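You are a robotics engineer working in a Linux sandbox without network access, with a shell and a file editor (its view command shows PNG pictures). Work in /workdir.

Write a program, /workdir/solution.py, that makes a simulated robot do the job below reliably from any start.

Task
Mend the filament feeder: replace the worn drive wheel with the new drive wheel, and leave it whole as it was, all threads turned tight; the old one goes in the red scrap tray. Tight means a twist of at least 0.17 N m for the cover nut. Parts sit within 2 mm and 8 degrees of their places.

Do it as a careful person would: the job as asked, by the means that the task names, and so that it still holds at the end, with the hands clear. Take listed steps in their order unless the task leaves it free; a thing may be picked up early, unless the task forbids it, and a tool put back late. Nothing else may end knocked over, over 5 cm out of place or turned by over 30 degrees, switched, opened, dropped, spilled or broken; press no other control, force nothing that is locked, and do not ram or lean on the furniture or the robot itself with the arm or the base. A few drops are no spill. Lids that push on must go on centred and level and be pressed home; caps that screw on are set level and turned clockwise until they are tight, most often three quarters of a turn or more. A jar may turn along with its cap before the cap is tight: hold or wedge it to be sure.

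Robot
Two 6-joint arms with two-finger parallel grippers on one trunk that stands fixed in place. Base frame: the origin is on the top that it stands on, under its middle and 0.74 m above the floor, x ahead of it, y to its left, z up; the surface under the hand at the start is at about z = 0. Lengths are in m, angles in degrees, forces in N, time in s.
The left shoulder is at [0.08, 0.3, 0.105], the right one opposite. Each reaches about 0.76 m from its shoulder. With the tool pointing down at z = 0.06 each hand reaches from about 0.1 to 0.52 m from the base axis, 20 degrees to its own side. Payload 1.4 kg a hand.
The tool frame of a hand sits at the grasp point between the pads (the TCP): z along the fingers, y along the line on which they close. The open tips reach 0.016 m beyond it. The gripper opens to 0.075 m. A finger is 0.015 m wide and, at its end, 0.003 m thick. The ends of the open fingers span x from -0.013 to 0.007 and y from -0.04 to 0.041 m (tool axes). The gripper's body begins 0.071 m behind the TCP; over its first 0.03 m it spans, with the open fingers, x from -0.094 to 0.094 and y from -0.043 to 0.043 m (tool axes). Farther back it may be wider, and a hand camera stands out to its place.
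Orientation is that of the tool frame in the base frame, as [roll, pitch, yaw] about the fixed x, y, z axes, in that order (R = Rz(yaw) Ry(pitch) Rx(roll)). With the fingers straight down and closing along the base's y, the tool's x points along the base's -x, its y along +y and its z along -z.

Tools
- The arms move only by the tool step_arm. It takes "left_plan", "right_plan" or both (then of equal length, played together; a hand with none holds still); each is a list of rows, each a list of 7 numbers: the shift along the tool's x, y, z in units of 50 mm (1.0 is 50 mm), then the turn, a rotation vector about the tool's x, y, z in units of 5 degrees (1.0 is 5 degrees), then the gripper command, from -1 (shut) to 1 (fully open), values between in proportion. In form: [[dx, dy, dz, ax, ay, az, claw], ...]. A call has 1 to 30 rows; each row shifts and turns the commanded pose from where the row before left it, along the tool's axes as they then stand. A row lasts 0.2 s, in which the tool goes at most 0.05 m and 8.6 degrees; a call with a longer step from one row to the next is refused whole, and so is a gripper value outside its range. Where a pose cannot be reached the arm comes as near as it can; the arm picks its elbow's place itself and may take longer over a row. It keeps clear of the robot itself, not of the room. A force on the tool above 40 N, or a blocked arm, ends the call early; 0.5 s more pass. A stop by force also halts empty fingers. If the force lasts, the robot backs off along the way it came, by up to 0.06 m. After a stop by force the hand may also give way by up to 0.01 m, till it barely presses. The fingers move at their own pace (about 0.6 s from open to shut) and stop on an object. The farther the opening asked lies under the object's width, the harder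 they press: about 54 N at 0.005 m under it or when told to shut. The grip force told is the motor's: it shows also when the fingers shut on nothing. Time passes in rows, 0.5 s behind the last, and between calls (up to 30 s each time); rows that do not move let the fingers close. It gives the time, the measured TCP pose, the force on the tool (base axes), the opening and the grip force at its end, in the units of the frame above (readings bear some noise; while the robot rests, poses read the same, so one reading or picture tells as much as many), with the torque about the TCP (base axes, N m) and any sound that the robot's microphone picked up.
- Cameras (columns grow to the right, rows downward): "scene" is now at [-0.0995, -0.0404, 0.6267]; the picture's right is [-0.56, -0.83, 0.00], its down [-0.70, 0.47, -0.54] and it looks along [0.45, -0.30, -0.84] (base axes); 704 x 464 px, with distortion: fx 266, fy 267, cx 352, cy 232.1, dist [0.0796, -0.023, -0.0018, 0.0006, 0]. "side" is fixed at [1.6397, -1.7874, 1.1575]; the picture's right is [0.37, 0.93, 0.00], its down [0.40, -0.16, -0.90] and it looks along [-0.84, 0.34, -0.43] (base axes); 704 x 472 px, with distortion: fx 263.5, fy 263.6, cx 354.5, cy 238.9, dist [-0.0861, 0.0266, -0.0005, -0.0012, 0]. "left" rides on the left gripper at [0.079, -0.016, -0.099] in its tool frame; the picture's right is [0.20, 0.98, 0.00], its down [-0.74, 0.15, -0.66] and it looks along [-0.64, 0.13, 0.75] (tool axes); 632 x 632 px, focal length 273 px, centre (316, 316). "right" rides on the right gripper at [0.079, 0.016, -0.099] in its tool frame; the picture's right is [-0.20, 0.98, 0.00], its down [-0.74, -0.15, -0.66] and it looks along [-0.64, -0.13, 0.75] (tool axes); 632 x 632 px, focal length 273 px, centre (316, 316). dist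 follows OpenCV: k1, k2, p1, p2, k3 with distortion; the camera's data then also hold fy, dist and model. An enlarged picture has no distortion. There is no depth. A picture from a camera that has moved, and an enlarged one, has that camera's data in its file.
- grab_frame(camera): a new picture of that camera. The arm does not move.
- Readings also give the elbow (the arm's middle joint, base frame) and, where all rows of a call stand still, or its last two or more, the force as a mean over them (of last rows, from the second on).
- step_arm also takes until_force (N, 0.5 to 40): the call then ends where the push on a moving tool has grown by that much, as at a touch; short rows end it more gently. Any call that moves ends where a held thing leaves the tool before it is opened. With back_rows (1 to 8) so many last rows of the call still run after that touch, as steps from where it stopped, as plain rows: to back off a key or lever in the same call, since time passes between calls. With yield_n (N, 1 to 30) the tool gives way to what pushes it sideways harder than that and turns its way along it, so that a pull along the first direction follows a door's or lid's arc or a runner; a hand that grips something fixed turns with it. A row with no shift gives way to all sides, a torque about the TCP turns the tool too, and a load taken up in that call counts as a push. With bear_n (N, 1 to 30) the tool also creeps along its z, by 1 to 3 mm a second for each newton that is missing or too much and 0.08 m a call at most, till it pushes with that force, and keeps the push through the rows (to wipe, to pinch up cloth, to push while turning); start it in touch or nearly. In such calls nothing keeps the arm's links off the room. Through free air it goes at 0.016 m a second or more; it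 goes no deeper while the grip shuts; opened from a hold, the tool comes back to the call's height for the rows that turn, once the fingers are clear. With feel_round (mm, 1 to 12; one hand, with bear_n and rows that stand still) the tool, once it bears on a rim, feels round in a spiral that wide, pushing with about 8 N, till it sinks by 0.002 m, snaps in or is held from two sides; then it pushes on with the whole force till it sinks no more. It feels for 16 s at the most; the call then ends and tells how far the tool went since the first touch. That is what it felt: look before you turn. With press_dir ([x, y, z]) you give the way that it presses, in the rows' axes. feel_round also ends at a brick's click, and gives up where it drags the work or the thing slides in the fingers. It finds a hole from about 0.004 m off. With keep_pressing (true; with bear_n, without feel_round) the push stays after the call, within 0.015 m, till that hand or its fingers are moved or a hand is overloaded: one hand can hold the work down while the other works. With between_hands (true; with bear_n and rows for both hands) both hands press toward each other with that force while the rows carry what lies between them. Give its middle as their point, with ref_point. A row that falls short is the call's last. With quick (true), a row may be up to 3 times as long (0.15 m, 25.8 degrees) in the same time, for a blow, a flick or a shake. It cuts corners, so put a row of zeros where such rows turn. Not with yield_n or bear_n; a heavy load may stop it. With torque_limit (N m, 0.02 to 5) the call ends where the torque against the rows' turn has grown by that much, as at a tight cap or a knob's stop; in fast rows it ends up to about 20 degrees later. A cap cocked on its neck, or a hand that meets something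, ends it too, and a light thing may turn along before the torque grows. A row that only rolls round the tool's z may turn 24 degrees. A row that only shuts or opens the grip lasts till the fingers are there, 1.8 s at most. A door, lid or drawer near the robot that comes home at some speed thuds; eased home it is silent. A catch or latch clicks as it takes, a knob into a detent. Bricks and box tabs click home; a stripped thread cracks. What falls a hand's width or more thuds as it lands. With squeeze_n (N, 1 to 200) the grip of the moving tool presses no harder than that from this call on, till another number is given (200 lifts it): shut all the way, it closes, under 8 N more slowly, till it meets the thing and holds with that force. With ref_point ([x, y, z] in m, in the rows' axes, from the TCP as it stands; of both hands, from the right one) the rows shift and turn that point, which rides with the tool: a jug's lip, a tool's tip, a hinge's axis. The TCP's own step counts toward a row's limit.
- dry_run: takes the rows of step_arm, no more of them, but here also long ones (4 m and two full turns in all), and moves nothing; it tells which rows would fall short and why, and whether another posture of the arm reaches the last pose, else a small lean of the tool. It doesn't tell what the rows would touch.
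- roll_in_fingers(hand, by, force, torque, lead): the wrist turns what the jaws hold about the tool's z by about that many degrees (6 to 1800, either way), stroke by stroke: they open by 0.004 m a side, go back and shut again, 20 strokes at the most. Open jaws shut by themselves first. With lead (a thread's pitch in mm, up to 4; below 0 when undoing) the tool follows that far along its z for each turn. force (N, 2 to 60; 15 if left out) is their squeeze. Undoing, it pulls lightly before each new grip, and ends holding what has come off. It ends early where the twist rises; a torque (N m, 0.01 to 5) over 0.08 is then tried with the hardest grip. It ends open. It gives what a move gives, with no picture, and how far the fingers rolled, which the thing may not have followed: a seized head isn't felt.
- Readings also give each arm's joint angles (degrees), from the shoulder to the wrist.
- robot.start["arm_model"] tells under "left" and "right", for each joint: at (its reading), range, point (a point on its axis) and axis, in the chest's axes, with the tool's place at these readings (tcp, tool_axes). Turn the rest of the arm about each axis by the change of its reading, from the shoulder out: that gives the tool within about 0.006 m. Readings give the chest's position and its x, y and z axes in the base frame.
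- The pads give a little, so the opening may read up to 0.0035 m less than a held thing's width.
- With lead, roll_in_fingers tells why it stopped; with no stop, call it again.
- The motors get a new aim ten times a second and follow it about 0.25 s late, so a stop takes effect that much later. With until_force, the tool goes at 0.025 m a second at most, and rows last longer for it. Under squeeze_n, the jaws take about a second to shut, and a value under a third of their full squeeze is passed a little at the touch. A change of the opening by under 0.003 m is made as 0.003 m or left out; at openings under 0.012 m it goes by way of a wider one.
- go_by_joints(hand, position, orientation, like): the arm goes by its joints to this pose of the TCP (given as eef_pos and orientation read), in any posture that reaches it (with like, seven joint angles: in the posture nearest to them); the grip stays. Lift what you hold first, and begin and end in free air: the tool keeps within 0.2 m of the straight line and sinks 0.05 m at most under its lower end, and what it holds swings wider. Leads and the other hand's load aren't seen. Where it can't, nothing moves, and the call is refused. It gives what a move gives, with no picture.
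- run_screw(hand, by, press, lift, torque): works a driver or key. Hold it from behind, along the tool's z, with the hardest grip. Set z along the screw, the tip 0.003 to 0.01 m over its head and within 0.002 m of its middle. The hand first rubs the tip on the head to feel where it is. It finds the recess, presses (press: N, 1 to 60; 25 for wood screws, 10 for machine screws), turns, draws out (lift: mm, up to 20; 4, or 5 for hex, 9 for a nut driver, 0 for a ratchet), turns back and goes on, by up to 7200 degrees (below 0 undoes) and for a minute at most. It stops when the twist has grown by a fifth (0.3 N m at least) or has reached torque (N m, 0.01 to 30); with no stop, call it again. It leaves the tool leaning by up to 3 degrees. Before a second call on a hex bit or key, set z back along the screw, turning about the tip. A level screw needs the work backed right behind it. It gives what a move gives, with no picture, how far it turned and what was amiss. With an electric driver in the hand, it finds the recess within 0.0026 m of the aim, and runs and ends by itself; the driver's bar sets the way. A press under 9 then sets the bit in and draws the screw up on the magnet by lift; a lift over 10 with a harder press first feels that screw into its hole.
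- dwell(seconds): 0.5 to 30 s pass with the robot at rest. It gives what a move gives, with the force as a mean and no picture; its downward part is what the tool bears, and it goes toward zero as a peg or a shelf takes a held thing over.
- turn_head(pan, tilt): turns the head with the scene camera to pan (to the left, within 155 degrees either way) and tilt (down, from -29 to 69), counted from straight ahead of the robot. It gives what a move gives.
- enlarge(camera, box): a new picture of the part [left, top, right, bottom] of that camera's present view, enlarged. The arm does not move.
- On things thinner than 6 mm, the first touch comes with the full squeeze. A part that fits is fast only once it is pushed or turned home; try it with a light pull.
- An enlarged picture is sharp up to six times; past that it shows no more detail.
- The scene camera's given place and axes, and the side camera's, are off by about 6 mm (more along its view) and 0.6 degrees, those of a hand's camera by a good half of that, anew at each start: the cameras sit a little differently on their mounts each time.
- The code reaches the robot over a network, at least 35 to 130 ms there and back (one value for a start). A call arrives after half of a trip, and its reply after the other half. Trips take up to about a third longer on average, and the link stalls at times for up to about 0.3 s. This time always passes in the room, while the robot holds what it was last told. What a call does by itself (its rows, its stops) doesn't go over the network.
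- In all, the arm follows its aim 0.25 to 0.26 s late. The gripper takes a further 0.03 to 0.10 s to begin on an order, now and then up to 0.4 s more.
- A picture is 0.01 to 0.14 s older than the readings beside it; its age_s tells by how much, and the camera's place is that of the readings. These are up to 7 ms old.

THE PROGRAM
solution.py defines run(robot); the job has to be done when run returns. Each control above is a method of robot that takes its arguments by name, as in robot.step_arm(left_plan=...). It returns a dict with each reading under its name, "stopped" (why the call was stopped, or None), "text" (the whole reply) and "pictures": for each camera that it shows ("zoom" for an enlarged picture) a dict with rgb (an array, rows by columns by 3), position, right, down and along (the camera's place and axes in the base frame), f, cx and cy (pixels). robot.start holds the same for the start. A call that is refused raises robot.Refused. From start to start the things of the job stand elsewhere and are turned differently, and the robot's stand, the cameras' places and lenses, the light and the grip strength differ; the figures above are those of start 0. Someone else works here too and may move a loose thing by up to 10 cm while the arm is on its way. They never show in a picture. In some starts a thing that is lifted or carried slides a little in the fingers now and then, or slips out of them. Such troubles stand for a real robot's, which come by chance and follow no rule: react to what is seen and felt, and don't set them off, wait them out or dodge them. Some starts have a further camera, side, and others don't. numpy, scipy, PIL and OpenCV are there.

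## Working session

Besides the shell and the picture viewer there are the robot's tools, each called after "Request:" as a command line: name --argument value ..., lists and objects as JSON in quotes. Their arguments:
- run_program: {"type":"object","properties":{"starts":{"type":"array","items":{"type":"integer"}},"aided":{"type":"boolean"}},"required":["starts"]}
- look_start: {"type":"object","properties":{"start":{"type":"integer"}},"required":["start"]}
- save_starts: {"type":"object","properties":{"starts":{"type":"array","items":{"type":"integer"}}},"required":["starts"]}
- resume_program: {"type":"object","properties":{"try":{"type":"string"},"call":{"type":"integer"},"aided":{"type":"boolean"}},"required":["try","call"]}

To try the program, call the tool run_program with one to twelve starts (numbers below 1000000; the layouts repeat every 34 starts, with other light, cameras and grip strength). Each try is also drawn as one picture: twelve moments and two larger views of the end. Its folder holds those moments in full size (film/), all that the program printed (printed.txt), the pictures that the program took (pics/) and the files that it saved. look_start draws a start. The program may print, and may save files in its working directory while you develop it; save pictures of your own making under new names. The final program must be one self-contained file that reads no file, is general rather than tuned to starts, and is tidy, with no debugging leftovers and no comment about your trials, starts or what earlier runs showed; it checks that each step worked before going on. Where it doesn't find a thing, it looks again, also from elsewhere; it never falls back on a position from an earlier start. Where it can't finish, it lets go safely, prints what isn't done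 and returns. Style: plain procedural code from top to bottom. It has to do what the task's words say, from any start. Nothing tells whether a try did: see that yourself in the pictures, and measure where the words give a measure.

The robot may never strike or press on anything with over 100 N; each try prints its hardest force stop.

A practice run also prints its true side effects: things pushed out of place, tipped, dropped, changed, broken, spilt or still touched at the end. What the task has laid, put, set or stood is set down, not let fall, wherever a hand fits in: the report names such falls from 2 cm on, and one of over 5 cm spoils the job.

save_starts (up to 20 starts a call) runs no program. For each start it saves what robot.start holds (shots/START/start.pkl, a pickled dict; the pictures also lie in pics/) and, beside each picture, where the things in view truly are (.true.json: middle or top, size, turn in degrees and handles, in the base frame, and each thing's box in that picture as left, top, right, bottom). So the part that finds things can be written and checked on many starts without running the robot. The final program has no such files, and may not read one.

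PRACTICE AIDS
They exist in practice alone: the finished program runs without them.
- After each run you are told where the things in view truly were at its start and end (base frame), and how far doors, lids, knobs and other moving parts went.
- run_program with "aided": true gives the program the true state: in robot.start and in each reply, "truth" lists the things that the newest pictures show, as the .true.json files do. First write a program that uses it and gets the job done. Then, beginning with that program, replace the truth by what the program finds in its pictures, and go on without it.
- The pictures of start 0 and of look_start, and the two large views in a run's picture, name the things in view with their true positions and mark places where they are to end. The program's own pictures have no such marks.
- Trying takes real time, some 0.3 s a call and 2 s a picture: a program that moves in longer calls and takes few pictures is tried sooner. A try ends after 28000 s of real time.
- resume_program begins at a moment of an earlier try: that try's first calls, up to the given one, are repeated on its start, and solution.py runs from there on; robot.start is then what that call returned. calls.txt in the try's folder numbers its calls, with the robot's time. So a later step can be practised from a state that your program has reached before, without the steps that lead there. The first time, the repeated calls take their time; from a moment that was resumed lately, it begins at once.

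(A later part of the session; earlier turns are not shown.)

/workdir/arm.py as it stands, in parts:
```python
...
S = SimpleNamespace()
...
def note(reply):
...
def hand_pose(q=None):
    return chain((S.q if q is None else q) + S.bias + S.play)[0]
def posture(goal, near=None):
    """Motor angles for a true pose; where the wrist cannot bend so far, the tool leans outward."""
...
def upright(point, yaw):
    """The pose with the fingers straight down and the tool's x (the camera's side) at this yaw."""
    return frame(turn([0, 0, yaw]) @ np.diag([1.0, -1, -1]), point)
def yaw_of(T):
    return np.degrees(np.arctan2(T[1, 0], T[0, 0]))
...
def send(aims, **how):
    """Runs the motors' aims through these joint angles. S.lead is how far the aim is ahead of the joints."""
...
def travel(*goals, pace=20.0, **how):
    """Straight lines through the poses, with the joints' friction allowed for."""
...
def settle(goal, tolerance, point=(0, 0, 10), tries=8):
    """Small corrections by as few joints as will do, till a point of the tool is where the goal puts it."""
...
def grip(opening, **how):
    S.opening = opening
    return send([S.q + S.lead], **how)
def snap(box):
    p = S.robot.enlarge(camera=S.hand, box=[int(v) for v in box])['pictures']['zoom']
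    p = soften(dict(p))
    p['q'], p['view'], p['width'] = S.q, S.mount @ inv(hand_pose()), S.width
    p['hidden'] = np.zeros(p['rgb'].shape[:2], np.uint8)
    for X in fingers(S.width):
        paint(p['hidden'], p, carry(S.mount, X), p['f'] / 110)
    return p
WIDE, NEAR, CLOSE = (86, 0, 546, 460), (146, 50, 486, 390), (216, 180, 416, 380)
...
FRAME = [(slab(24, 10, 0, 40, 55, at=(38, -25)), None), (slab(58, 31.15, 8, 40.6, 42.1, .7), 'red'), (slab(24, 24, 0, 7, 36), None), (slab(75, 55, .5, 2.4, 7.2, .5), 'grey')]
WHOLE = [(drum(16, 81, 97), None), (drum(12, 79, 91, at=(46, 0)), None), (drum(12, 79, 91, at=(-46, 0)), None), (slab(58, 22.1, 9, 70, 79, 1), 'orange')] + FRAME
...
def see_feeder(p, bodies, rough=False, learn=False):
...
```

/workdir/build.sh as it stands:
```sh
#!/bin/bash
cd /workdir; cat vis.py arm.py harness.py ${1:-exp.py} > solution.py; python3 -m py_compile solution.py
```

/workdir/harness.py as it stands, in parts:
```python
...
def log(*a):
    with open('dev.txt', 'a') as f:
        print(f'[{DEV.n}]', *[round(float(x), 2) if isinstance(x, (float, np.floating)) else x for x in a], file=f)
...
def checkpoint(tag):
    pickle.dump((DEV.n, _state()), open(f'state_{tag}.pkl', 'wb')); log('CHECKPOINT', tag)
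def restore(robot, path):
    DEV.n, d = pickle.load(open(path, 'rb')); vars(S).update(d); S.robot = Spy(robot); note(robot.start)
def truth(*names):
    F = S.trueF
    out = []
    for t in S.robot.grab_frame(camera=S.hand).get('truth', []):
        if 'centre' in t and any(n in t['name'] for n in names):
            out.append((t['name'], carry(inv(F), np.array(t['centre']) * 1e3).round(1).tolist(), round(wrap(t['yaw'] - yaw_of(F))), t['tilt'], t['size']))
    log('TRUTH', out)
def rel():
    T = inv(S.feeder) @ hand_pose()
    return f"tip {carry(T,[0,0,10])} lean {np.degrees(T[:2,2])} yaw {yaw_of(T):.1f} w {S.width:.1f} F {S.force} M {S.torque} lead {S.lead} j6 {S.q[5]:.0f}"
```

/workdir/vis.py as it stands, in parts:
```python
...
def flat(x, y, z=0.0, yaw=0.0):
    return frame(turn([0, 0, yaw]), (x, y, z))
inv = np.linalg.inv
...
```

View /workdir/v/a.png

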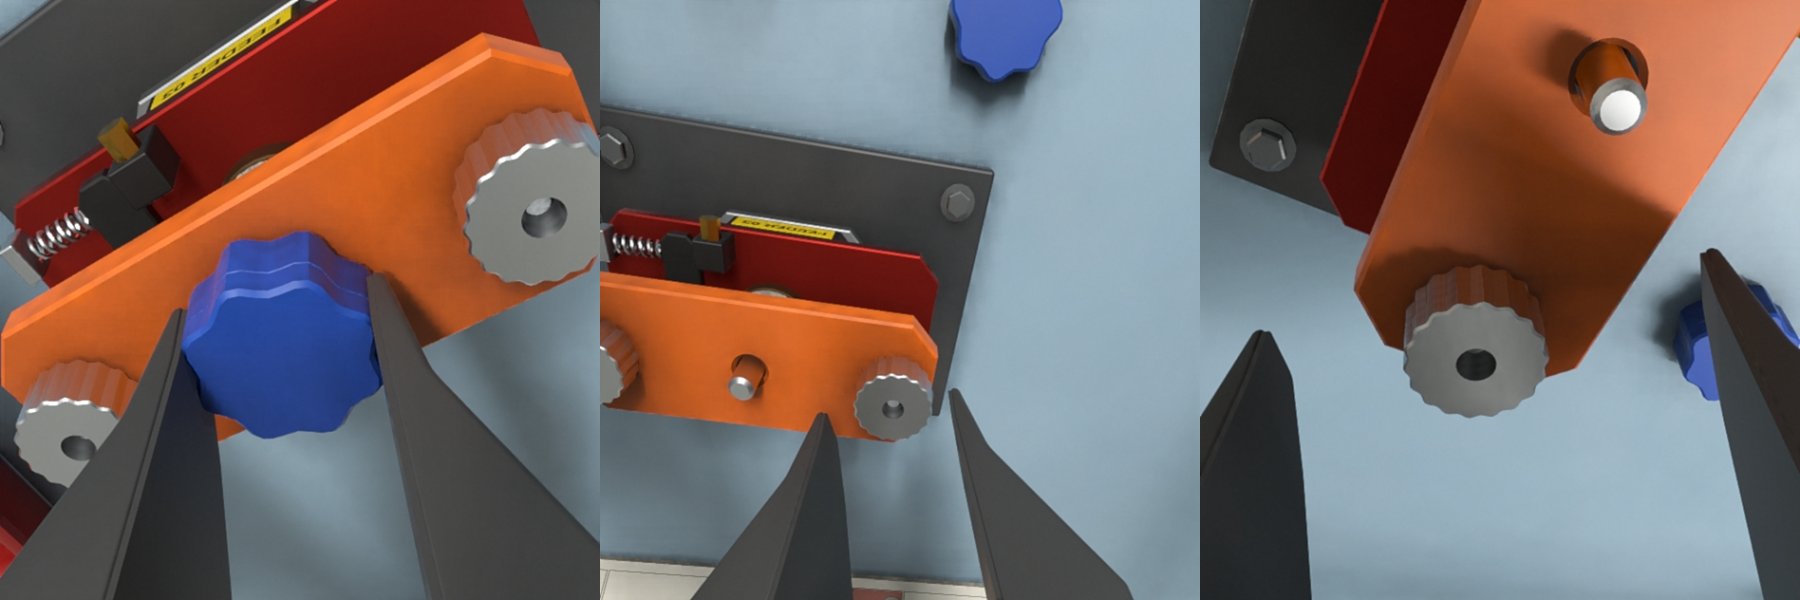

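```bash
cd /workdir; cat >> arm.py <<'E'
def spin(by, **how):
    """Turns the tool about its own axis; above zero is clockwise, seen from above."""
    n = int(abs(by) / how.pop('pace', 23)) + 1
    aim = S.q + S.lead
    rows = [[0, 0, 0, 0, 0, a, S.opening / 37.5 - 1] for a in [0] + [by / n / 5] * n]
    reply = note(S.robot.step_arm(**{S.hand + '_plan': rows}, **how))
    S.lead = np.zeros(6) if reply['stopped'] or 'bear_n' in how else np.r_[(aim - S.q)[:5], 0]
    return reply
E
cat > exp.py <<'E'
def at(x, y, z, yaw):
    return S.feeder @ upright((x, y, z), yaw)
def fyaw(): return yaw_of(inv(S.feeder) @ hand_pose())
def push(dz, **how): return send([posture(flat(0, 0, dz) @ hand_pose(S.q + S.lead))] * 2, **how)
def unscrew(x):
    for k in range(14):
        S.opening = 34
        spin(105 - S.q[5])
        log(settle(at(x, 0, 97.5 + k * .5, fyaw()), (.8, 1, .8, 5)), rel())
        S.opening = 0
        spin(-210); log('turned', S.reply['time'], rel()); truth('nut')
        z = hand_pose()[2, 3]
        push(10); log('pulled', rel())
        if hand_pose()[2, 3] > z + 3: break
        push(-10)
    snap(CLOSE)
    travel(at(x, 0, 125, fyaw())); snap(CLOSE); truth('nut')
def park(x, y, z, yaw, o):
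    travel(at(x, y, 125, yaw)); travel(at(x, y, z + 6, yaw)); log(settle(at(x, y, z + 6, yaw), (2, 1.5, .6, 1.5)), rel())
    travel(at(x, y, z - 2, yaw), pace=3); log(rel())
    grip(o); travel(at(x, y, 60, yaw)); snap(CLOSE); truth('nut', 'cover', 'bearing', 'worn'); travel(at(x, y, 125, yaw))
def run(robot):
    restore(robot, '/workdir/runs/011_start8/state_nut.pkl')
    unscrew(-46); park(-30, -100, 18.5, -180, 34)
    travel(at(46, 0, 115, -180)); see_feeder(snap(NEAR), WHOLE); settle(at(46, 0, 112, -180), (.7, 1.5, .6, 1.5)); travel(at(46, 0, 98, -180), pace=6)
    unscrew(46); park(10, -160, 18.5, -180, 34)
    S.opening = 58
    for yaw in (-90, -130, -180):
        travel(at(0, 0, 120, yaw)); see_feeder(snap(NEAR), WHOLE, False, True)
    settle(at(0, 0, 112, -180), (.7, 1.5, .6, 1.5)); travel(at(0, 0, 86, -180), pace=6); see_feeder(snap(NEAR), WHOLE)
    settle(at(0, 0, 85, -180), (.7, 1, .5, .8))
    checkpoint('cover')
    grip(0); log(rel())
    travel(at(0, 0, 115, -180), pace=4); log(rel()); truth('cover'); snap(NEAR)
    park(0, 100, 16.5, -180, 58)
    S.opening = 75
    for yaw in (-180, -135, -90, -45, 0):
        travel(at(0, 0, 120, yaw)); see_feeder(snap(NEAR), FRAME)
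    checkpoint('open')
E
./build.sh
```

```text
(no output)
```

Request:
resume_program --try "011_start8" --call 50 --aided true

```text
start 8: the program crashed; ended at 62 s after 2 calls; force stops 3, the hardest at 42 N; side effects: none; picture: runs/012_start8/film.png
truly, at the start (base frame, m): new drive wheel middle [0.178, -0.183, 0.009], turned 110.0 degrees; feeder cover middle [0.296, -0.142, 0.074], turned -81.0 degrees; cover nut middle [0.289, -0.097, 0.085], turned -81.0 degrees; cover nut middle [0.303, -0.188, 0.085], turned -81.0 degrees; feed knob middle [0.296, -0.142, 0.089], turned -81.0 degrees; worn drive wheel middle [0.296, -0.142, 0.051], turned -81.0 degrees; red scrap tray top [0.364, -0.352, 0.003], turned -87.0 degrees; red scrap tray middle [0.364, -0.352, 0.015], turned -87.0 degrees; masking tape middle [0.588, 0.429, 0.013], turned -81.0 degrees; leaflet middle [0.592, -0.117, 0.133], turned -79.0 degrees; notepad middle [0.713, -0.554, 0.004], turned 7.0 degrees
truly, at the end (base frame, m): new drive wheel middle [0.178, -0.183, 0.009], turned 110.0 degrees; feeder cover middle [0.296, -0.142, 0.074], turned -81.0 degrees; cover nut middle [0.289, -0.097, 0.085], turned -82.0 degrees; cover nut middle [0.303, -0.188, 0.085], turned -81.0 degrees; feed knob middle [0.19, -0.091, 0.008], turned -80.0 degrees; worn drive wheel middle [0.296, -0.142, 0.051], turned -81.0 degrees; red scrap tray top [0.364, -0.352, 0.003], turned -87.0 degrees; masking tape middle [0.588, 0.429, 0.013], turned -81.0 degrees; red scrap tray middle [0.364, -0.352, 0.015], turned -87.0 degrees; leaflet middle [0.592, -0.117, 0.133], turned -79.0 degrees
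Traceback (most recent call last):
  File "solution.py", line 441, in run
    unscrew(-46); park(-30, -100, 18.5, -180, 34)
    ~~~~~~~^^^^^
  File "solution.py", line 426, in unscrew
    log(settle(at(x, 0, 97.5 + k * .5, fyaw()), (.8, 1, .8, 5)), rel())
        ~~~~~~^^^^^^^^^^^^^^^^^^^^^^^^^^^^^^^^^^^^^^^^^^^^^^^^^
  File "solution.py", line 299, in settle
    send([S.q + step + lead] * 2)
    ~~~~^^^^^^^^^^^^^^^^^^^^^^^^^
  File "solution.py", line 255, in send
    reply = note(S.robot.step_arm(**{S.hand + '_plan': rows[k:k + 30]}, **how))
                 ~~~~~~~~~~~~~~~~^^^^^^^^^^^^^^^^^^^^^^^^^^^^^^^^^^^^^^^^^^^^^
  File "solution.py", line 390, in f
    try: r = getattr(s.r, name)(**kw)
             ~~~~~~~~~~~~~~~~~~^^^^^^
Refused: row 1 steps farther than a row can; nothing moved
```

```bash
cd /workdir; cat runs/012*/dev.txt | sed 's/lead \[[^]]*\]//; s/, \[0.024, 0.024, 0.012\]//g'; ls runs/012*/*.png | xargs -n1 basename | tr '\n' ' '
```

```text
[52] REFUSED step_arm row 1 steps farther than a row can; nothing moved
film.png 
```

```bash
cd /workdir && ls && cat vis.py
```

```text
__pycache__
arm.py
ba1.py
build.sh
devlib.py
dv.py
exp.py
fing009.pkl
harness.py
mont.py
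pics
runs
sh1.py
shots
solution.py
start0
summ.py
t1.py
t2.py
t3.py
t4.py
t5.py
t6.py
t7.py
v
views009.pkl
vis.py
import numpy as np, cv2
from scipy.spatial.transform import Rotation as Rot

def frame(R=None, t=(0, 0, 0)):
    T = np.eye(4)
    if R is not None:
        T[:3, :3] = R
    T[:3, 3] = t
    return T
def turn(v):
    return cv2.Rodrigues(np.radians(np.asarray(v, float)))[0]
def turn_of(R):
    return Rot.from_matrix(R[:3, :3]).as_rotvec(degrees=True)
def flat(x, y, z=0.0, yaw=0.0):
    return frame(turn([0, 0, yaw]), (x, y, z))
inv = np.linalg.inv
def carry(T, X):
    return np.asarray(X, float) @ T[:3, :3].T + T[:3, 3]
def camera_pose(p):
    U, _, V = np.linalg.svd(np.c_[p['right'], p['down'], p['along']])
    return frame(U @ V, np.asarray(p['position']) * 1000)
def pixels(p, X):
    z = np.maximum(X[..., 2], 5.0)
    return np.stack([p['f'] * X[..., 0] / z + p['cx'] - .5, p['f'] * X[..., 1] / z + p['cy'] - .5], -1)
def slab(hx, hy, cut, z0, z1, bevel=0.0, at=(0, 0)):
    out = []
    for b, z in ((bevel, z0), (0, z0 + bevel), (0, z1 - bevel), (bevel, z1)):
        for sx in (1, -1):
            for sy in (1, -1):
                out += [(at[0] + sx * (hx - b), at[1] + sy * (hy - cut - .41 * b), z), (at[0] + sx * (hx - cut - .41 * b), at[1] + sy * (hy - b), z)]
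    return np.array(out, float)
def drum(r, z0, z1, bevel=0.0, at=(0, 0), n=48):
    a = np.arange(n) * 2 * np.pi / n
    return np.vstack([np.c_[at[0] + (r - b) * np.cos(a), at[1] + (r - b) * np.sin(a), np.full(n, z)]
                      for b, z in ((bevel, z0), (0, z0 + bevel), (0, z1 - bevel), (bevel, z1))])
def ramp(x, a, b):
    return np.clip((x - a) / (b - a), 0, 1)
def likeness(rgb, colour):
    r, g, b = np.moveaxis(np.asarray(rgb, np.float32), -1, 0)
    top = np.maximum(np.maximum(r, g), b) + 6
    warm, hue = (r - b) / top, (g - b) / np.maximum(r - b, 1)
    if colour == 'orange':
        return ramp(warm, .25, .45) * ramp(hue, .13, .24) * ramp(hue, .62, .52)
    if colour == 'red':
        return ramp(warm, .2, .4) * ramp(hue, .24, .13)
    if colour == 'brass':
        return ramp(warm, .12, .35) * ramp(hue, .5, .6)
    if colour == 'blue':
        return ramp((b - g) / top, .2, .32)
    if colour == 'dark':
        return ramp(np.abs(warm), .35, .15) * ramp(top, 150, 90)
    if colour == 'grey':
        return ramp(np.abs(warm), .3, .1)
    return np.full(r.shape, .6)
def outline(p, X, spacing=5.0):
    """Points along the outline of a convex body (camera axes), with outward normals in the picture."""
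    uv = pixels(p, X)
    i = cv2.convexHull(uv.astype(np.float32), returnPoints=False)[:, 0]
    j = np.roll(i, -1)
    side = uv[j] - uv[i]
    length = np.linalg.norm(side, axis=1) + 1e-9
    ends = np.cumsum(length)
    s = np.arange(spacing / 2, ends[-1], max(spacing, ends[-1] / 1500))
    k = np.searchsorted(ends, s)
    w = 1 - (ends[k] - s) / length[k]
    za, zb = np.maximum(X[i[k], 2], 5), np.maximum(X[j[k], 2], 5)
    w = (w * za / (w * za + (1 - w) * zb))[:, None]
    P = X[i[k]] * (1 - w) + X[j[k]] * w
    n = np.c_[side[k, 1], -side[k, 0]] / length[k, None]
    n *= np.sign(np.sum(n * (pixels(p, P) - uv[i].mean(0)), 1))[:, None]
    return P, n
def paint(mask, p, X, grow):
    hull = cv2.convexHull(np.clip(pixels(p, X), -2e4, 2e4).round().astype(np.int32))
    cv2.fillConvexPoly(mask, hull, 1)
    if grow: cv2.polylines(mask, [hull], True, 1, int(2 * grow + 1))
def visible(p, T, bodies, hidden, spacing=5.0):
    """Bodies come nearest first, as (corners, colour); those without a colour only hide others."""
    mask = hidden.copy()
    H, W = mask.shape
    out = []
    for b, (X, colour) in enumerate(bodies):
        X = carry(T, X)
        if colour:
            P, n = outline(p, X, spacing)
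            uv = pixels(p, P).round().astype(int)
            ok = (uv.min(1) > 4) & (uv[:, 0] < W - 5) & (uv[:, 1] < H - 5) & (P[:, 2] > 20)
            ok[ok] = mask[uv[ok, 1], uv[ok, 0]] == 0
            if ok.any():
                out.append((P[ok], n[ok], colour, b))
        paint(mask, p, X, 3)
    return out
def edge_scores(p, P, n, colour, reach):
    d = np.arange(-reach - 4, reach + 5, dtype=np.float32)
    g = pixels(p, P)[:, None] + n[:, None] * d[None, :, None]
    along = np.c_[-n[:, 1], n[:, 0]][:, None]
    line = np.mean([cv2.remap(p['soft'], (g + k * along).astype(np.float32), None, cv2.INTER_LINEAR, borderMode=cv2.BORDER_REPLICATE)
                    for k in (-1.5, 0, 1.5)], 0)
    step = np.linalg.norm(line[:, 2:] - line[:, :-2], axis=2)
    a, b, c = step[:, 2:-4], step[:, 3:-3], step[:, 4:-2]
    like = likeness(line, colour)
    inside, outside = like[:, 1:-7], like[:, 7:-1]
    if colour == 'dark':
        outside = outside * ramp(line[:, 7:-1].sum(2) / (line[:, 1:-7].sum(2) + 9), 1.6, 1)
    level = b / (np.linalg.norm(line[:, 4:-4], axis=2) + 40)
    score = level / (level + .1) * (.1 + inside) * (1.15 - outside) * ((b >= a) & (b > c)) * (b > 4)
    return score, d[4:-4] + np.clip(.5 * (a - c) / np.minimum(a - 2 * b + c, -1e-6), -.5, .5)
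def find_edges(p, P, n, colour, reach):
    score, d = edge_scores(p, P, n, colour, reach)
    k = (score * np.exp(-.5 * (d / (reach * .8)) ** 2)).argmax(1)
    r = np.arange(len(k))
    return d[r, k], score[r, k]
def shifted(T, centre, x):
    return T @ frame(t=centre + x[:3]) @ frame(turn(x[3:])) @ frame(t=-np.asarray(centre, float))
def search(p, T0, bodies, hidden, centre, loose, reach):
    """A wide, rough search round the pose T0 for the place where most of the outline lies on edges."""
    seen = visible(p, T0, bodies, hidden, 7)
    if not seen:
        return T0
    P, n = (np.vstack([s[k] for s in seen]) for k in (0, 1))
    score = np.vstack([edge_scores(p, *s[:3], reach)[0] for s in seen]).astype(np.float32)
    score[:, [0, -1]] = 0
    J = jacobian(p, P, n, carry(T0, centre)) @ np.kron(np.eye(2), T0[:3, :3]) * loose
    rng = np.random.default_rng(0)
    best = np.zeros((1, 6))
    last = 1e3
    for width in np.geomspace(max(reach / 5, 2), 1.5, 7):
        field = np.max([np.roll(np.pad(score, ((0, 0), (40, 40))), k, 1) * np.exp(-.5 * (k / width) ** 2)
                        for k in range(-int(2 * width), int(2 * width) + 1)], 0)
        root = np.linalg.cholesky(inv(np.eye(6) + J.T @ J / len(J) * 3 / last ** 2))
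        x = np.vstack([best, best[rng.integers(len(best), size=2500)] + rng.normal(size=(2500, 6)) @ root.T])
        k = np.clip(np.rint(x @ J.T).astype(int) + reach + 40, 0, field.shape[1] - 1)
        value = field[np.arange(len(J)), k].mean(1) - .002 * (x ** 2).sum(1)
        best, last = x[np.argsort(-value)[:30]], width
    return shifted(T0, centre, best[0] * loose)
def jacobian(p, P, n, centre):
    z = P[:, 2]
    G = p['f'] / z[:, None] * np.c_[n, -(n[:, 0] * P[:, 0] + n[:, 1] * P[:, 1]) / z]
    return np.c_[G, np.radians(np.cross(P - centre, G))]
def fit(p, T0, bodies, hidden, centre, loose, reaches=(16, 8, 4, 3), first=None):
    """Moves the pose T0 (thing in camera) till the outlines lie on edges. loose: spread of the guess in the thing's axes."""
    T = T0.copy() if first is None else first
    D = inv(T0) @ T
    x = np.r_[carry(D, centre) - centre, turn_of(D)]
    prior = np.diag(1 / np.asarray(loose, float) ** 2)
    B = np.kron(np.eye(2), T0[:3, :3])
    for reach in reaches:
        seen = visible(p, T, bodies, hidden)
        if not seen:
            return T0, dict(share=0, count=0)
        P, n = (np.vstack([s[k] for s in seen]) for k in (0, 1))
        off, score = np.hstack([find_edges(p, *s[:3], reach) for s in seen])
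        J = jacobian(p, P, n, carry(T, centre)) @ B
        dx = np.zeros(6)
        for scale in np.geomspace(reach * .7, max(.7, reach * .15), 8):
            w = np.minimum(score, .5) / (1 + ((off - J @ dx) / scale) ** 2) ** 2
            H = J.T @ (J * w[:, None]) + prior
            dx = np.linalg.solve(H, J.T @ (w * off) - prior @ x)
        x += dx
        T = shifted(T0, centre, x)
    miss = off - J @ dx
    good = (np.abs(miss) < 1.5) & (score > .08)
    body = np.hstack([np.full(len(s[0]), s[3]) for s in seen])
    return T, dict(share=good.mean(), count=good.sum(), good=good, miss=miss, score=score, body=body, n=n, uv=pixels(p, P) + n * off[:, None], spread=np.sqrt(np.diag(inv(H))), x=x, H=H - prior)
def fingers(width):
    shape = ((16.2, -3.5, 4.8, .15, 2), (14.7, -7.1, 6.3, .15, 2.8), (-13, -29.3, 6.3, .4, 7.9), (-66, -74, 7, 1, 30))
    rings = [[[(x, s * (width / 2 + y), z) for x, y in ((x0, gap), (x1, gap), (x1, thick), (x0, thick / 2))]
              for z, x0, x1, gap, thick in shape] for s in (1, -1)]
    palm = [(x, y, z) for x in (-75, 12) for y in (-55, 55) for z in (-64, -160)]
    return [np.array(X, float) for X in [palm] + [r[2] + r[3] for r in rings] + [r[0] + r[1] + r[2] for r in rings]]
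def soften(p):
    p['soft'] = cv2.GaussianBlur(p['rgb'].astype(np.float32), (0, 0), .8)
    return p
```

```bash
cd /workdir && cat arm.py && cat harness.py && cat exp.py && cat build.sh
```

```text
import itertools
from types import SimpleNamespace

S = SimpleNamespace()
JOINTS = [0, 1, 3, 4, 5, 6]
LAG_UP = np.array([.35, .95, .70, .60, .62, .50])
LAG_DOWN = np.array([.35, 1.10, 1.00, .65, .62, .50])
PLAY = np.array([.17, .08, .08, .15, .12, .25])
MOUNT = np.array([3.5, 3, 3.5, .4, .4, .4])

def chain(q):
    """Tool pose for the joint angles q, and its motion (mm, degrees) for a degree of each joint."""
    T, axes, points = np.eye(4), [], []
    for a, p, d in zip(S.axes, S.points, q - S.zero):
        axes.append(T[:3, :3] @ a)
        points.append(carry(T, p))
        R = turn(a * d)
        T = T @ frame(R, p - R @ p)
    T = T @ S.tool0
    return T, np.vstack([np.radians(np.cross(axes, T[:3, 3] - np.array(points))).T, np.array(axes).T])
def gap(T, goal):
    return np.r_[goal[:3, 3] - T[:3, 3], turn_of(goal[:3, :3] @ T[:3, :3].T)]
def angles(goal, q):
    for _ in range(40):
        T, J = chain(q)
        e = gap(T, goal)
        if np.abs(e).max() < 1e-4:
            break
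        d = np.linalg.solve(J.T @ J + 1e-4 * np.eye(6), J.T @ e)
        q = q + d * min(1, 20 / np.abs(d).max())
    return q
def take_arm(hand):
    start = S.start
    m = start['arm_model'][hand]
    chest = frame(np.array(start['chest axes']).T, np.array(start['chest position']) * 1000)
    S.hand = hand
    S.axes = np.array(m['axis'])[JOINTS] @ chest[:3, :3].T
    S.axes /= np.linalg.norm(S.axes, axis=1)[:, None]
    S.points = carry(chest, np.array(m['point'])[JOINTS] * 1000)
    S.zero, S.range = np.array(m['at'])[JOINTS], np.array(m['range'])[JOINTS]
    S.tool0 = chest @ frame(Rot.from_matrix(np.array(m['tool_axes']).T).as_matrix(), np.array(m['tcp']) * 1000)
    S.bias, S.play, S.lead = np.zeros(6), np.zeros(6), np.zeros(6)
    S.opening = 75.0
    note(start)
    S.mount0 = S.mount = inv(camera_pose(start['pictures'][hand])) @ chain(S.q)[0]
def note(reply):
    h = S.hand
    S.reply = reply
    read = frame(Rot.from_euler('xyz', reply[h + '_orientation'], degrees=True).as_matrix(), np.array(reply[h + '_eef_pos']) * 1000)
    S.q = angles(read, np.array(reply[h + '_joint angles'])[JOINTS])
    S.width = reply[h + '_grip_width'] * 1000
    S.force = np.array(reply[h + '_contact_force'])
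    S.torque = np.array(reply[h + '_wrist_torque'])
    return reply
def hand_pose(q=None):
    return chain((S.q if q is None else q) + S.bias + S.play)[0]
def posture(goal, near=None):
    """Motor angles for a true pose; where the wrist cannot bend so far, the tool leans outward."""
    q = (S.q if near is None else near) + S.bias + S.play
    for _ in range(12):
        q = angles(goal, q)
        over = (q - S.bias - S.play)[3] - (S.range[3, 1] - 1)
        if over < .03:
            break
        goal = frame(turn(-.45 * over * chain(q)[1][3:, 3]) @ goal[:3, :3], goal[:3, 3])
    return q - S.bias - S.play
def upright(point, yaw):
    """The pose with the fingers straight down and the tool's x (the camera's side) at this yaw."""
    return frame(turn([0, 0, yaw]) @ np.diag([1.0, -1, -1]), point)
def yaw_of(T):
    return np.degrees(np.arctan2(T[1, 0], T[0, 0]))
def wrap(a, period=360):
    return (a + period / 2) % period - period / 2
def send(aims, **how):
    """Runs the motors' aims through these joint angles. S.lead is how far the aim is ahead of the joints."""
    before, last, rows = S.q, chain(S.q + S.lead)[0], []
    for q in aims:
        T = chain(q)[0]
        D = inv(last) @ T
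        rows.append([round(float(v), 6) for v in (*D[:3, 3] / 50, *turn_of(D) / 5, S.opening / 37.5 - 1)])
        last = T
    for k in range(0, len(rows), 30):
        reply = note(S.robot.step_arm(**{S.hand + '_plan': rows[k:k + 30]}, **how))
        if reply['stopped']:
            break
    S.lead = np.zeros(6) if reply['stopped'] or 'bear_n' in how else aims[-1] - S.q
    return reply
def lag(step):
    return np.where(step > 0, LAG_UP, -LAG_DOWN) * ramp(np.abs(step), .02, .08)
def relearn(moved):
    sure = .5 * ramp(np.abs(moved), .1, .5)
    S.lead = np.clip((1 - sure) * S.lead + sure * lag(moved), -1.5 * LAG_DOWN, 1.5 * LAG_UP)
def travel(*goals, pace=20.0, **how):
    """Straight lines through the poses, with the joints' friction allowed for."""
    path = [S.q]
    for goal in goals:
        a, b = path[-1], posture(goal, path[-1])
        A, B = hand_pose(a), hand_pose(b)
        n = int(max(np.linalg.norm(gap(A, B)[:3]) / pace, (abs(b - a)[0] + abs(b - a)[5] + abs(np.sum((b - a)[1:4]))) / 6.5)) + 1
        for w in np.arange(1, n + 1) / n:
            q = a + w * (b - a)
            path.append(posture(frame(hand_pose(q)[:3, :3], A[:3, 3] + w * (B - A)[:3, 3]), q))
    aims = [b + lag(b - a) for a, b in zip(path, path[1:])]
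    reply = send([S.q + lag(path[1] - S.q) * .8] + aims + aims[-1:], **how)
    return reply
def settle(goal, tolerance, point=(0, 0, 10), tries=8):
    """Small corrections by as few joints as will do, till a point of the tool is where the goal puts it."""
    tolerance = np.asarray(tolerance, float)[[0, 0, 1, 2, 2, 3]]
    offset = frame(t=point)
    goal = hand_pose(posture(goal)) @ offset
    for k in range(tries + 1):
        T, J = chain(S.q + S.bias + S.play)
        J[:3] += np.radians(np.cross(J[3:].T, T[:3, :3] @ point)).T
        e, J = gap(T @ offset, goal) / tolerance, J / tolerance[:, None]
        if max(np.hypot(*e[:2]), np.hypot(*e[3:5]), abs(e[2]), abs(e[5])) < 1:
            return True
        if k == tries:
            return False
        options = []
        for use in itertools.product((0, 1), repeat=6):
            step = np.linalg.solve((J * use).T @ (J * use) + .02 * np.eye(6), (J * use).T @ e)
            left = e - J @ step
            options.append((8 * np.sum(np.maximum(np.abs(left) - .5, 0)) + left @ left + .012 * np.sum((J * use) ** 2), step))
        step = min(options[1:], key=lambda o: o[0])[1]
        before = S.q
        lead = np.where((step * S.lead > 0) & (np.abs(S.lead) > .8 * np.abs(lag(step))), S.lead, .8 * lag(step))
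        send([S.q + step + lead] * 2)
        relearn(S.q - before)
def grip(opening, **how):
    S.opening = opening
    return send([S.q + S.lead], **how)
def snap(box):
    p = S.robot.enlarge(camera=S.hand, box=[int(v) for v in box])['pictures']['zoom']
    p = soften(dict(p))
    p['q'], p['view'], p['width'] = S.q, S.mount @ inv(hand_pose()), S.width
    p['hidden'] = np.zeros(p['rgb'].shape[:2], np.uint8)
    for X in fingers(S.width):
        paint(p['hidden'], p, carry(S.mount, X), p['f'] / 110)
    return p
WIDE, NEAR, CLOSE = (86, 0, 546, 460), (146, 50, 486, 390), (216, 180, 416, 380)
HEART = np.array([0, 0, 80.0])
FRAME = [(slab(24, 10, 0, 40, 55, at=(38, -25)), None), (slab(58, 31.15, 8, 40.6, 42.1, .7), 'red'), (slab(24, 24, 0, 7, 36), None), (slab(75, 55, .5, 2.4, 7.2, .5), 'grey')]
WHOLE = [(drum(16, 81, 97), None), (drum(12, 79, 91, at=(46, 0)), None), (drum(12, 79, 91, at=(-46, 0)), None), (slab(58, 22.1, 9, 70, 79, 1), 'orange')] + FRAME
def see_fingers(p):
    bodies = [(X, 'dark' if k > 2 else None) for k, X in enumerate(fingers(p['width']))]
    eye, clear = inv(S.mount0)[:3, 3], np.zeros_like(p['hidden'])
    T = search(p, search(p, S.mount0, bodies, clear, eye, MOUNT, 36), bodies, clear, eye, MOUNT, 12)
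    T, info = fit(p, S.mount0, bodies, clear, eye, MOUNT, (5, 3, 3), T)
    if info['share'] > .85:
        S.finger_views.append(info)
        S.mount = T
    return info
def play_motion(q):
    T, J = chain(q + S.bias)
    J[:3] += np.radians(np.cross(J[3:].T, carry(S.feeder, HEART) - T[:3, 3])).T
    return np.kron(np.eye(2), S.feeder[:3, :3].T) @ J
def calibrate():
    """Joint offsets, the camera's seat and the feeder's place that best explain all views so far."""
    eye = inv(S.mount0)[:3, 3]
    weights = []
    for q, T, H in S.views:
        J = play_motion(q) * PLAY
        weights.append(inv(np.linalg.cholesky(inv(H / 4 + 1e-4 * np.eye(6)) + J @ J.T)))
    def misfit(x):
        mount, feeder = shifted(S.mount0, eye, x[6:12]), S.feeder0 @ flat(*x[12:])
        out = [x / np.r_[[2] * 6, MOUNT, 10, 10, 1, 3]]
        out += [np.linalg.cholesky(v['H'] + 1e-6 * np.eye(6)).T @ (x[6:12] - v['x']) / np.sqrt(len(S.finger_views)) for v in S.finger_views]
        for (q, T, _), W in zip(S.views, weights):
            D = inv(mount @ inv(chain(q + x[:6])[0]) @ feeder) @ T
            out.append(W @ np.r_[carry(D, HEART) - HEART, turn_of(D)])
        return np.hstack(out)
    for _ in range(3):
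        r = misfit(S.fitted)
        J = np.array([(misfit(S.fitted + d) - r) / .01 for d in .01 * np.eye(16)]).T
        S.fitted = S.fitted - np.linalg.lstsq(J, r, rcond=None)[0]
    x = S.fitted
    S.bias, S.mount, S.feeder, S.play = x[:6], shifted(S.mount0, eye, x[6:12]), S.feeder0 @ flat(*x[12:]), np.zeros(6)
def take_up_play(T, H):
    S.play = np.zeros(6)
    D = inv(S.mount @ inv(hand_pose()) @ S.feeder) @ T
    J = play_motion(S.q)
    S.play = -np.linalg.solve(J.T @ H @ J + np.diag(.5 / PLAY ** 2), J.T @ H @ np.r_[carry(D, HEART) - HEART, turn_of(D)])
def see_feeder(p, bodies, rough=False, learn=False):
    guess = S.mount @ inv(hand_pose()) @ S.feeder
    loose = np.array([10, 10, 8, 3.5, 3.5, 4]) if rough else np.array([2, 2, 2, .5, .5, .6])
    T = guess
    for reach in (70, 40, 16) if rough else (20,):
        T = search(p, T, bodies, p['hidden'], HEART, loose, reach)
    T, info = fit(p, guess, bodies, p['hidden'], HEART, loose, (6, 4, 3), T)
    if info['share'] > .7:
        if learn:
            S.views.append((S.q, T, info['H']))
            calibrate()
        take_up_play(T, info['H'])
    log('feeder', round(info['share'], 2), info['count'], info['x'], 'play', S.play)
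    return info['share'] > .7
def spin(by, **how):
    """Turns the tool about its own axis; above zero is clockwise, seen from above."""
    n = int(abs(by) / how.pop('pace', 23)) + 1
    aim = S.q + S.lead
    rows = [[0, 0, 0, 0, 0, a, S.opening / 37.5 - 1] for a in [0] + [by / n / 5] * n]
    reply = note(S.robot.step_arm(**{S.hand + '_plan': rows}, **how))
    S.lead = np.zeros(6) if reply['stopped'] or 'bear_n' in how else np.r_[(aim - S.q)[:5], 0]
    return reply
import pickle, os, time as _time
np.set_printoptions(suppress=True, linewidth=220, precision=2)
DEV = SimpleNamespace(n=0, log=[])
def log(*a):
    with open('dev.txt', 'a') as f:
        print(f'[{DEV.n}]', *[round(float(x), 2) if isinstance(x, (float, np.floating)) else x for x in a], file=f)
def _state():
    return {k: v for k, v in vars(S).items() if k not in ('robot', 'start', 'reply')}
class Spy:
    def __init__(s, robot): s.r = robot; s.start = robot.start; s.Refused = robot.Refused
    def __getattr__(s, name):
        def f(**kw):
            DEV.n += 1
            try: r = getattr(s.r, name)(**kw)
            except s.r.Refused as e:
                log('REFUSED', name, e); raise
            d = {k: v for k, v in r.items() if k != 'pictures'}
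            d.update(n=DEV.n, name=name, kw=kw)
            for c, p in (r.get('pictures') or {}).items():
                d['cam'] = {k: v for k, v in p.items() if k != 'rgb'}; d['file'] = f'c{DEV.n:03d}.png'; cv2.imwrite(d['file'], p['rgb'][..., ::-1], [cv2.IMWRITE_PNG_COMPRESSION, 1])
                d['S'] = {k: v for k, v in _state().items() if k not in ('views', 'finger_views', 'free')}
            with open('log.pks', 'ab') as fh: pickle.dump(d, fh)
            if r.get('stopped'): log('STOPPED', name, r['stopped'])
            extra = [l for l in r.get('text', '').split('\n') if not l.startswith(('time:', 'stops so far', 'stopped in', 'left_', 'right_', 'chest', 'head pan', 'left joints allow', 'right joints allow')) and 'it has an f' not in l and l]
            if extra and name not in ('enlarge', 'grab_frame'): log('TEXT', name, extra)
            return r
        return f
def checkpoint(tag):
    pickle.dump((DEV.n, _state()), open(f'state_{tag}.pkl', 'wb')); log('CHECKPOINT', tag)
def restore(robot, path):
    DEV.n, d = pickle.load(open(path, 'rb')); vars(S).update(d); S.robot = Spy(robot); note(robot.start)
def truth(*names):
    F = S.trueF
    out = []
    for t in S.robot.grab_frame(camera=S.hand).get('truth', []):
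        if 'centre' in t and any(n in t['name'] for n in names):
            out.append((t['name'], carry(inv(F), np.array(t['centre']) * 1e3).round(1).tolist(), round(wrap(t['yaw'] - yaw_of(F))), t['tilt'], t['size']))
    log('TRUTH', out)
def rel():
    T = inv(S.feeder) @ hand_pose()
    return f"tip {carry(T,[0,0,10])} lean {np.degrees(T[:2,2])} yaw {yaw_of(T):.1f} w {S.width:.1f} F {S.force} M {S.torque} lead {S.lead} j6 {S.q[5]:.0f}"
def at(x, y, z, yaw):
    return S.feeder @ upright((x, y, z), yaw)
def fyaw(): return yaw_of(inv(S.feeder) @ hand_pose())
def push(dz, **how): return send([posture(flat(0, 0, dz) @ hand_pose(S.q + S.lead))] * 2, **how)
def unscrew(x):
    for k in range(14):
        S.opening = 34
        spin(105 - S.q[5])
        log(settle(at(x, 0, 97.5 + k * .5, fyaw()), (.8, 1, .8, 5)), rel())
        S.opening = 0
        spin(-210); log('turned', S.reply['time'], rel()); truth('nut')
        z = hand_pose()[2, 3]
        push(10); log('pulled', rel())
        if hand_pose()[2, 3] > z + 3: break
        push(-10)
    snap(CLOSE)
    travel(at(x, 0, 125, fyaw())); snap(CLOSE); truth('nut')
def park(x, y, z, yaw, o):
    travel(at(x, y, 125, yaw)); travel(at(x, y, z + 6, yaw)); log(settle(at(x, y, z + 6, yaw), (2, 1.5, .6, 1.5)), rel())
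    travel(at(x, y, z - 2, yaw), pace=3); log(rel())
    grip(o); travel(at(x, y, 60, yaw)); snap(CLOSE); truth('nut', 'cover', 'bearing', 'worn'); travel(at(x, y, 125, yaw))
def run(robot):
    restore(robot, '/workdir/runs/011_start8/state_nut.pkl')
    unscrew(-46); park(-30, -100, 18.5, -180, 34)
    travel(at(46, 0, 115, -180)); see_feeder(snap(NEAR), WHOLE); settle(at(46, 0, 112, -180), (.7, 1.5, .6, 1.5)); travel(at(46, 0, 98, -180), pace=6)
    unscrew(46); park(10, -160, 18.5, -180, 34)
    S.opening = 58
    for yaw in (-90, -130, -180):
        travel(at(0, 0, 120, yaw)); see_feeder(snap(NEAR), WHOLE, False, True)
    settle(at(0, 0, 112, -180), (.7, 1.5, .6, 1.5)); travel(at(0, 0, 86, -180), pace=6); see_feeder(snap(NEAR), WHOLE)
    settle(at(0, 0, 85, -180), (.7, 1, .5, .8))
    checkpoint('cover')
    grip(0); log(rel())
    travel(at(0, 0, 115, -180), pace=4); log(rel()); truth('cover'); snap(NEAR)
    park(0, 100, 16.5, -180, 58)
    S.opening = 75
    for yaw in (-180, -135, -90, -45, 0):
        travel(at(0, 0, 120, yaw)); see_feeder(snap(NEAR), FRAME)
    checkpoint('open')
#!/bin/bash
cd /workdir; cat vis.py arm.py harness.py ${1:-exp.py} > solution.py; python3 -m py_compile solution.py
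```

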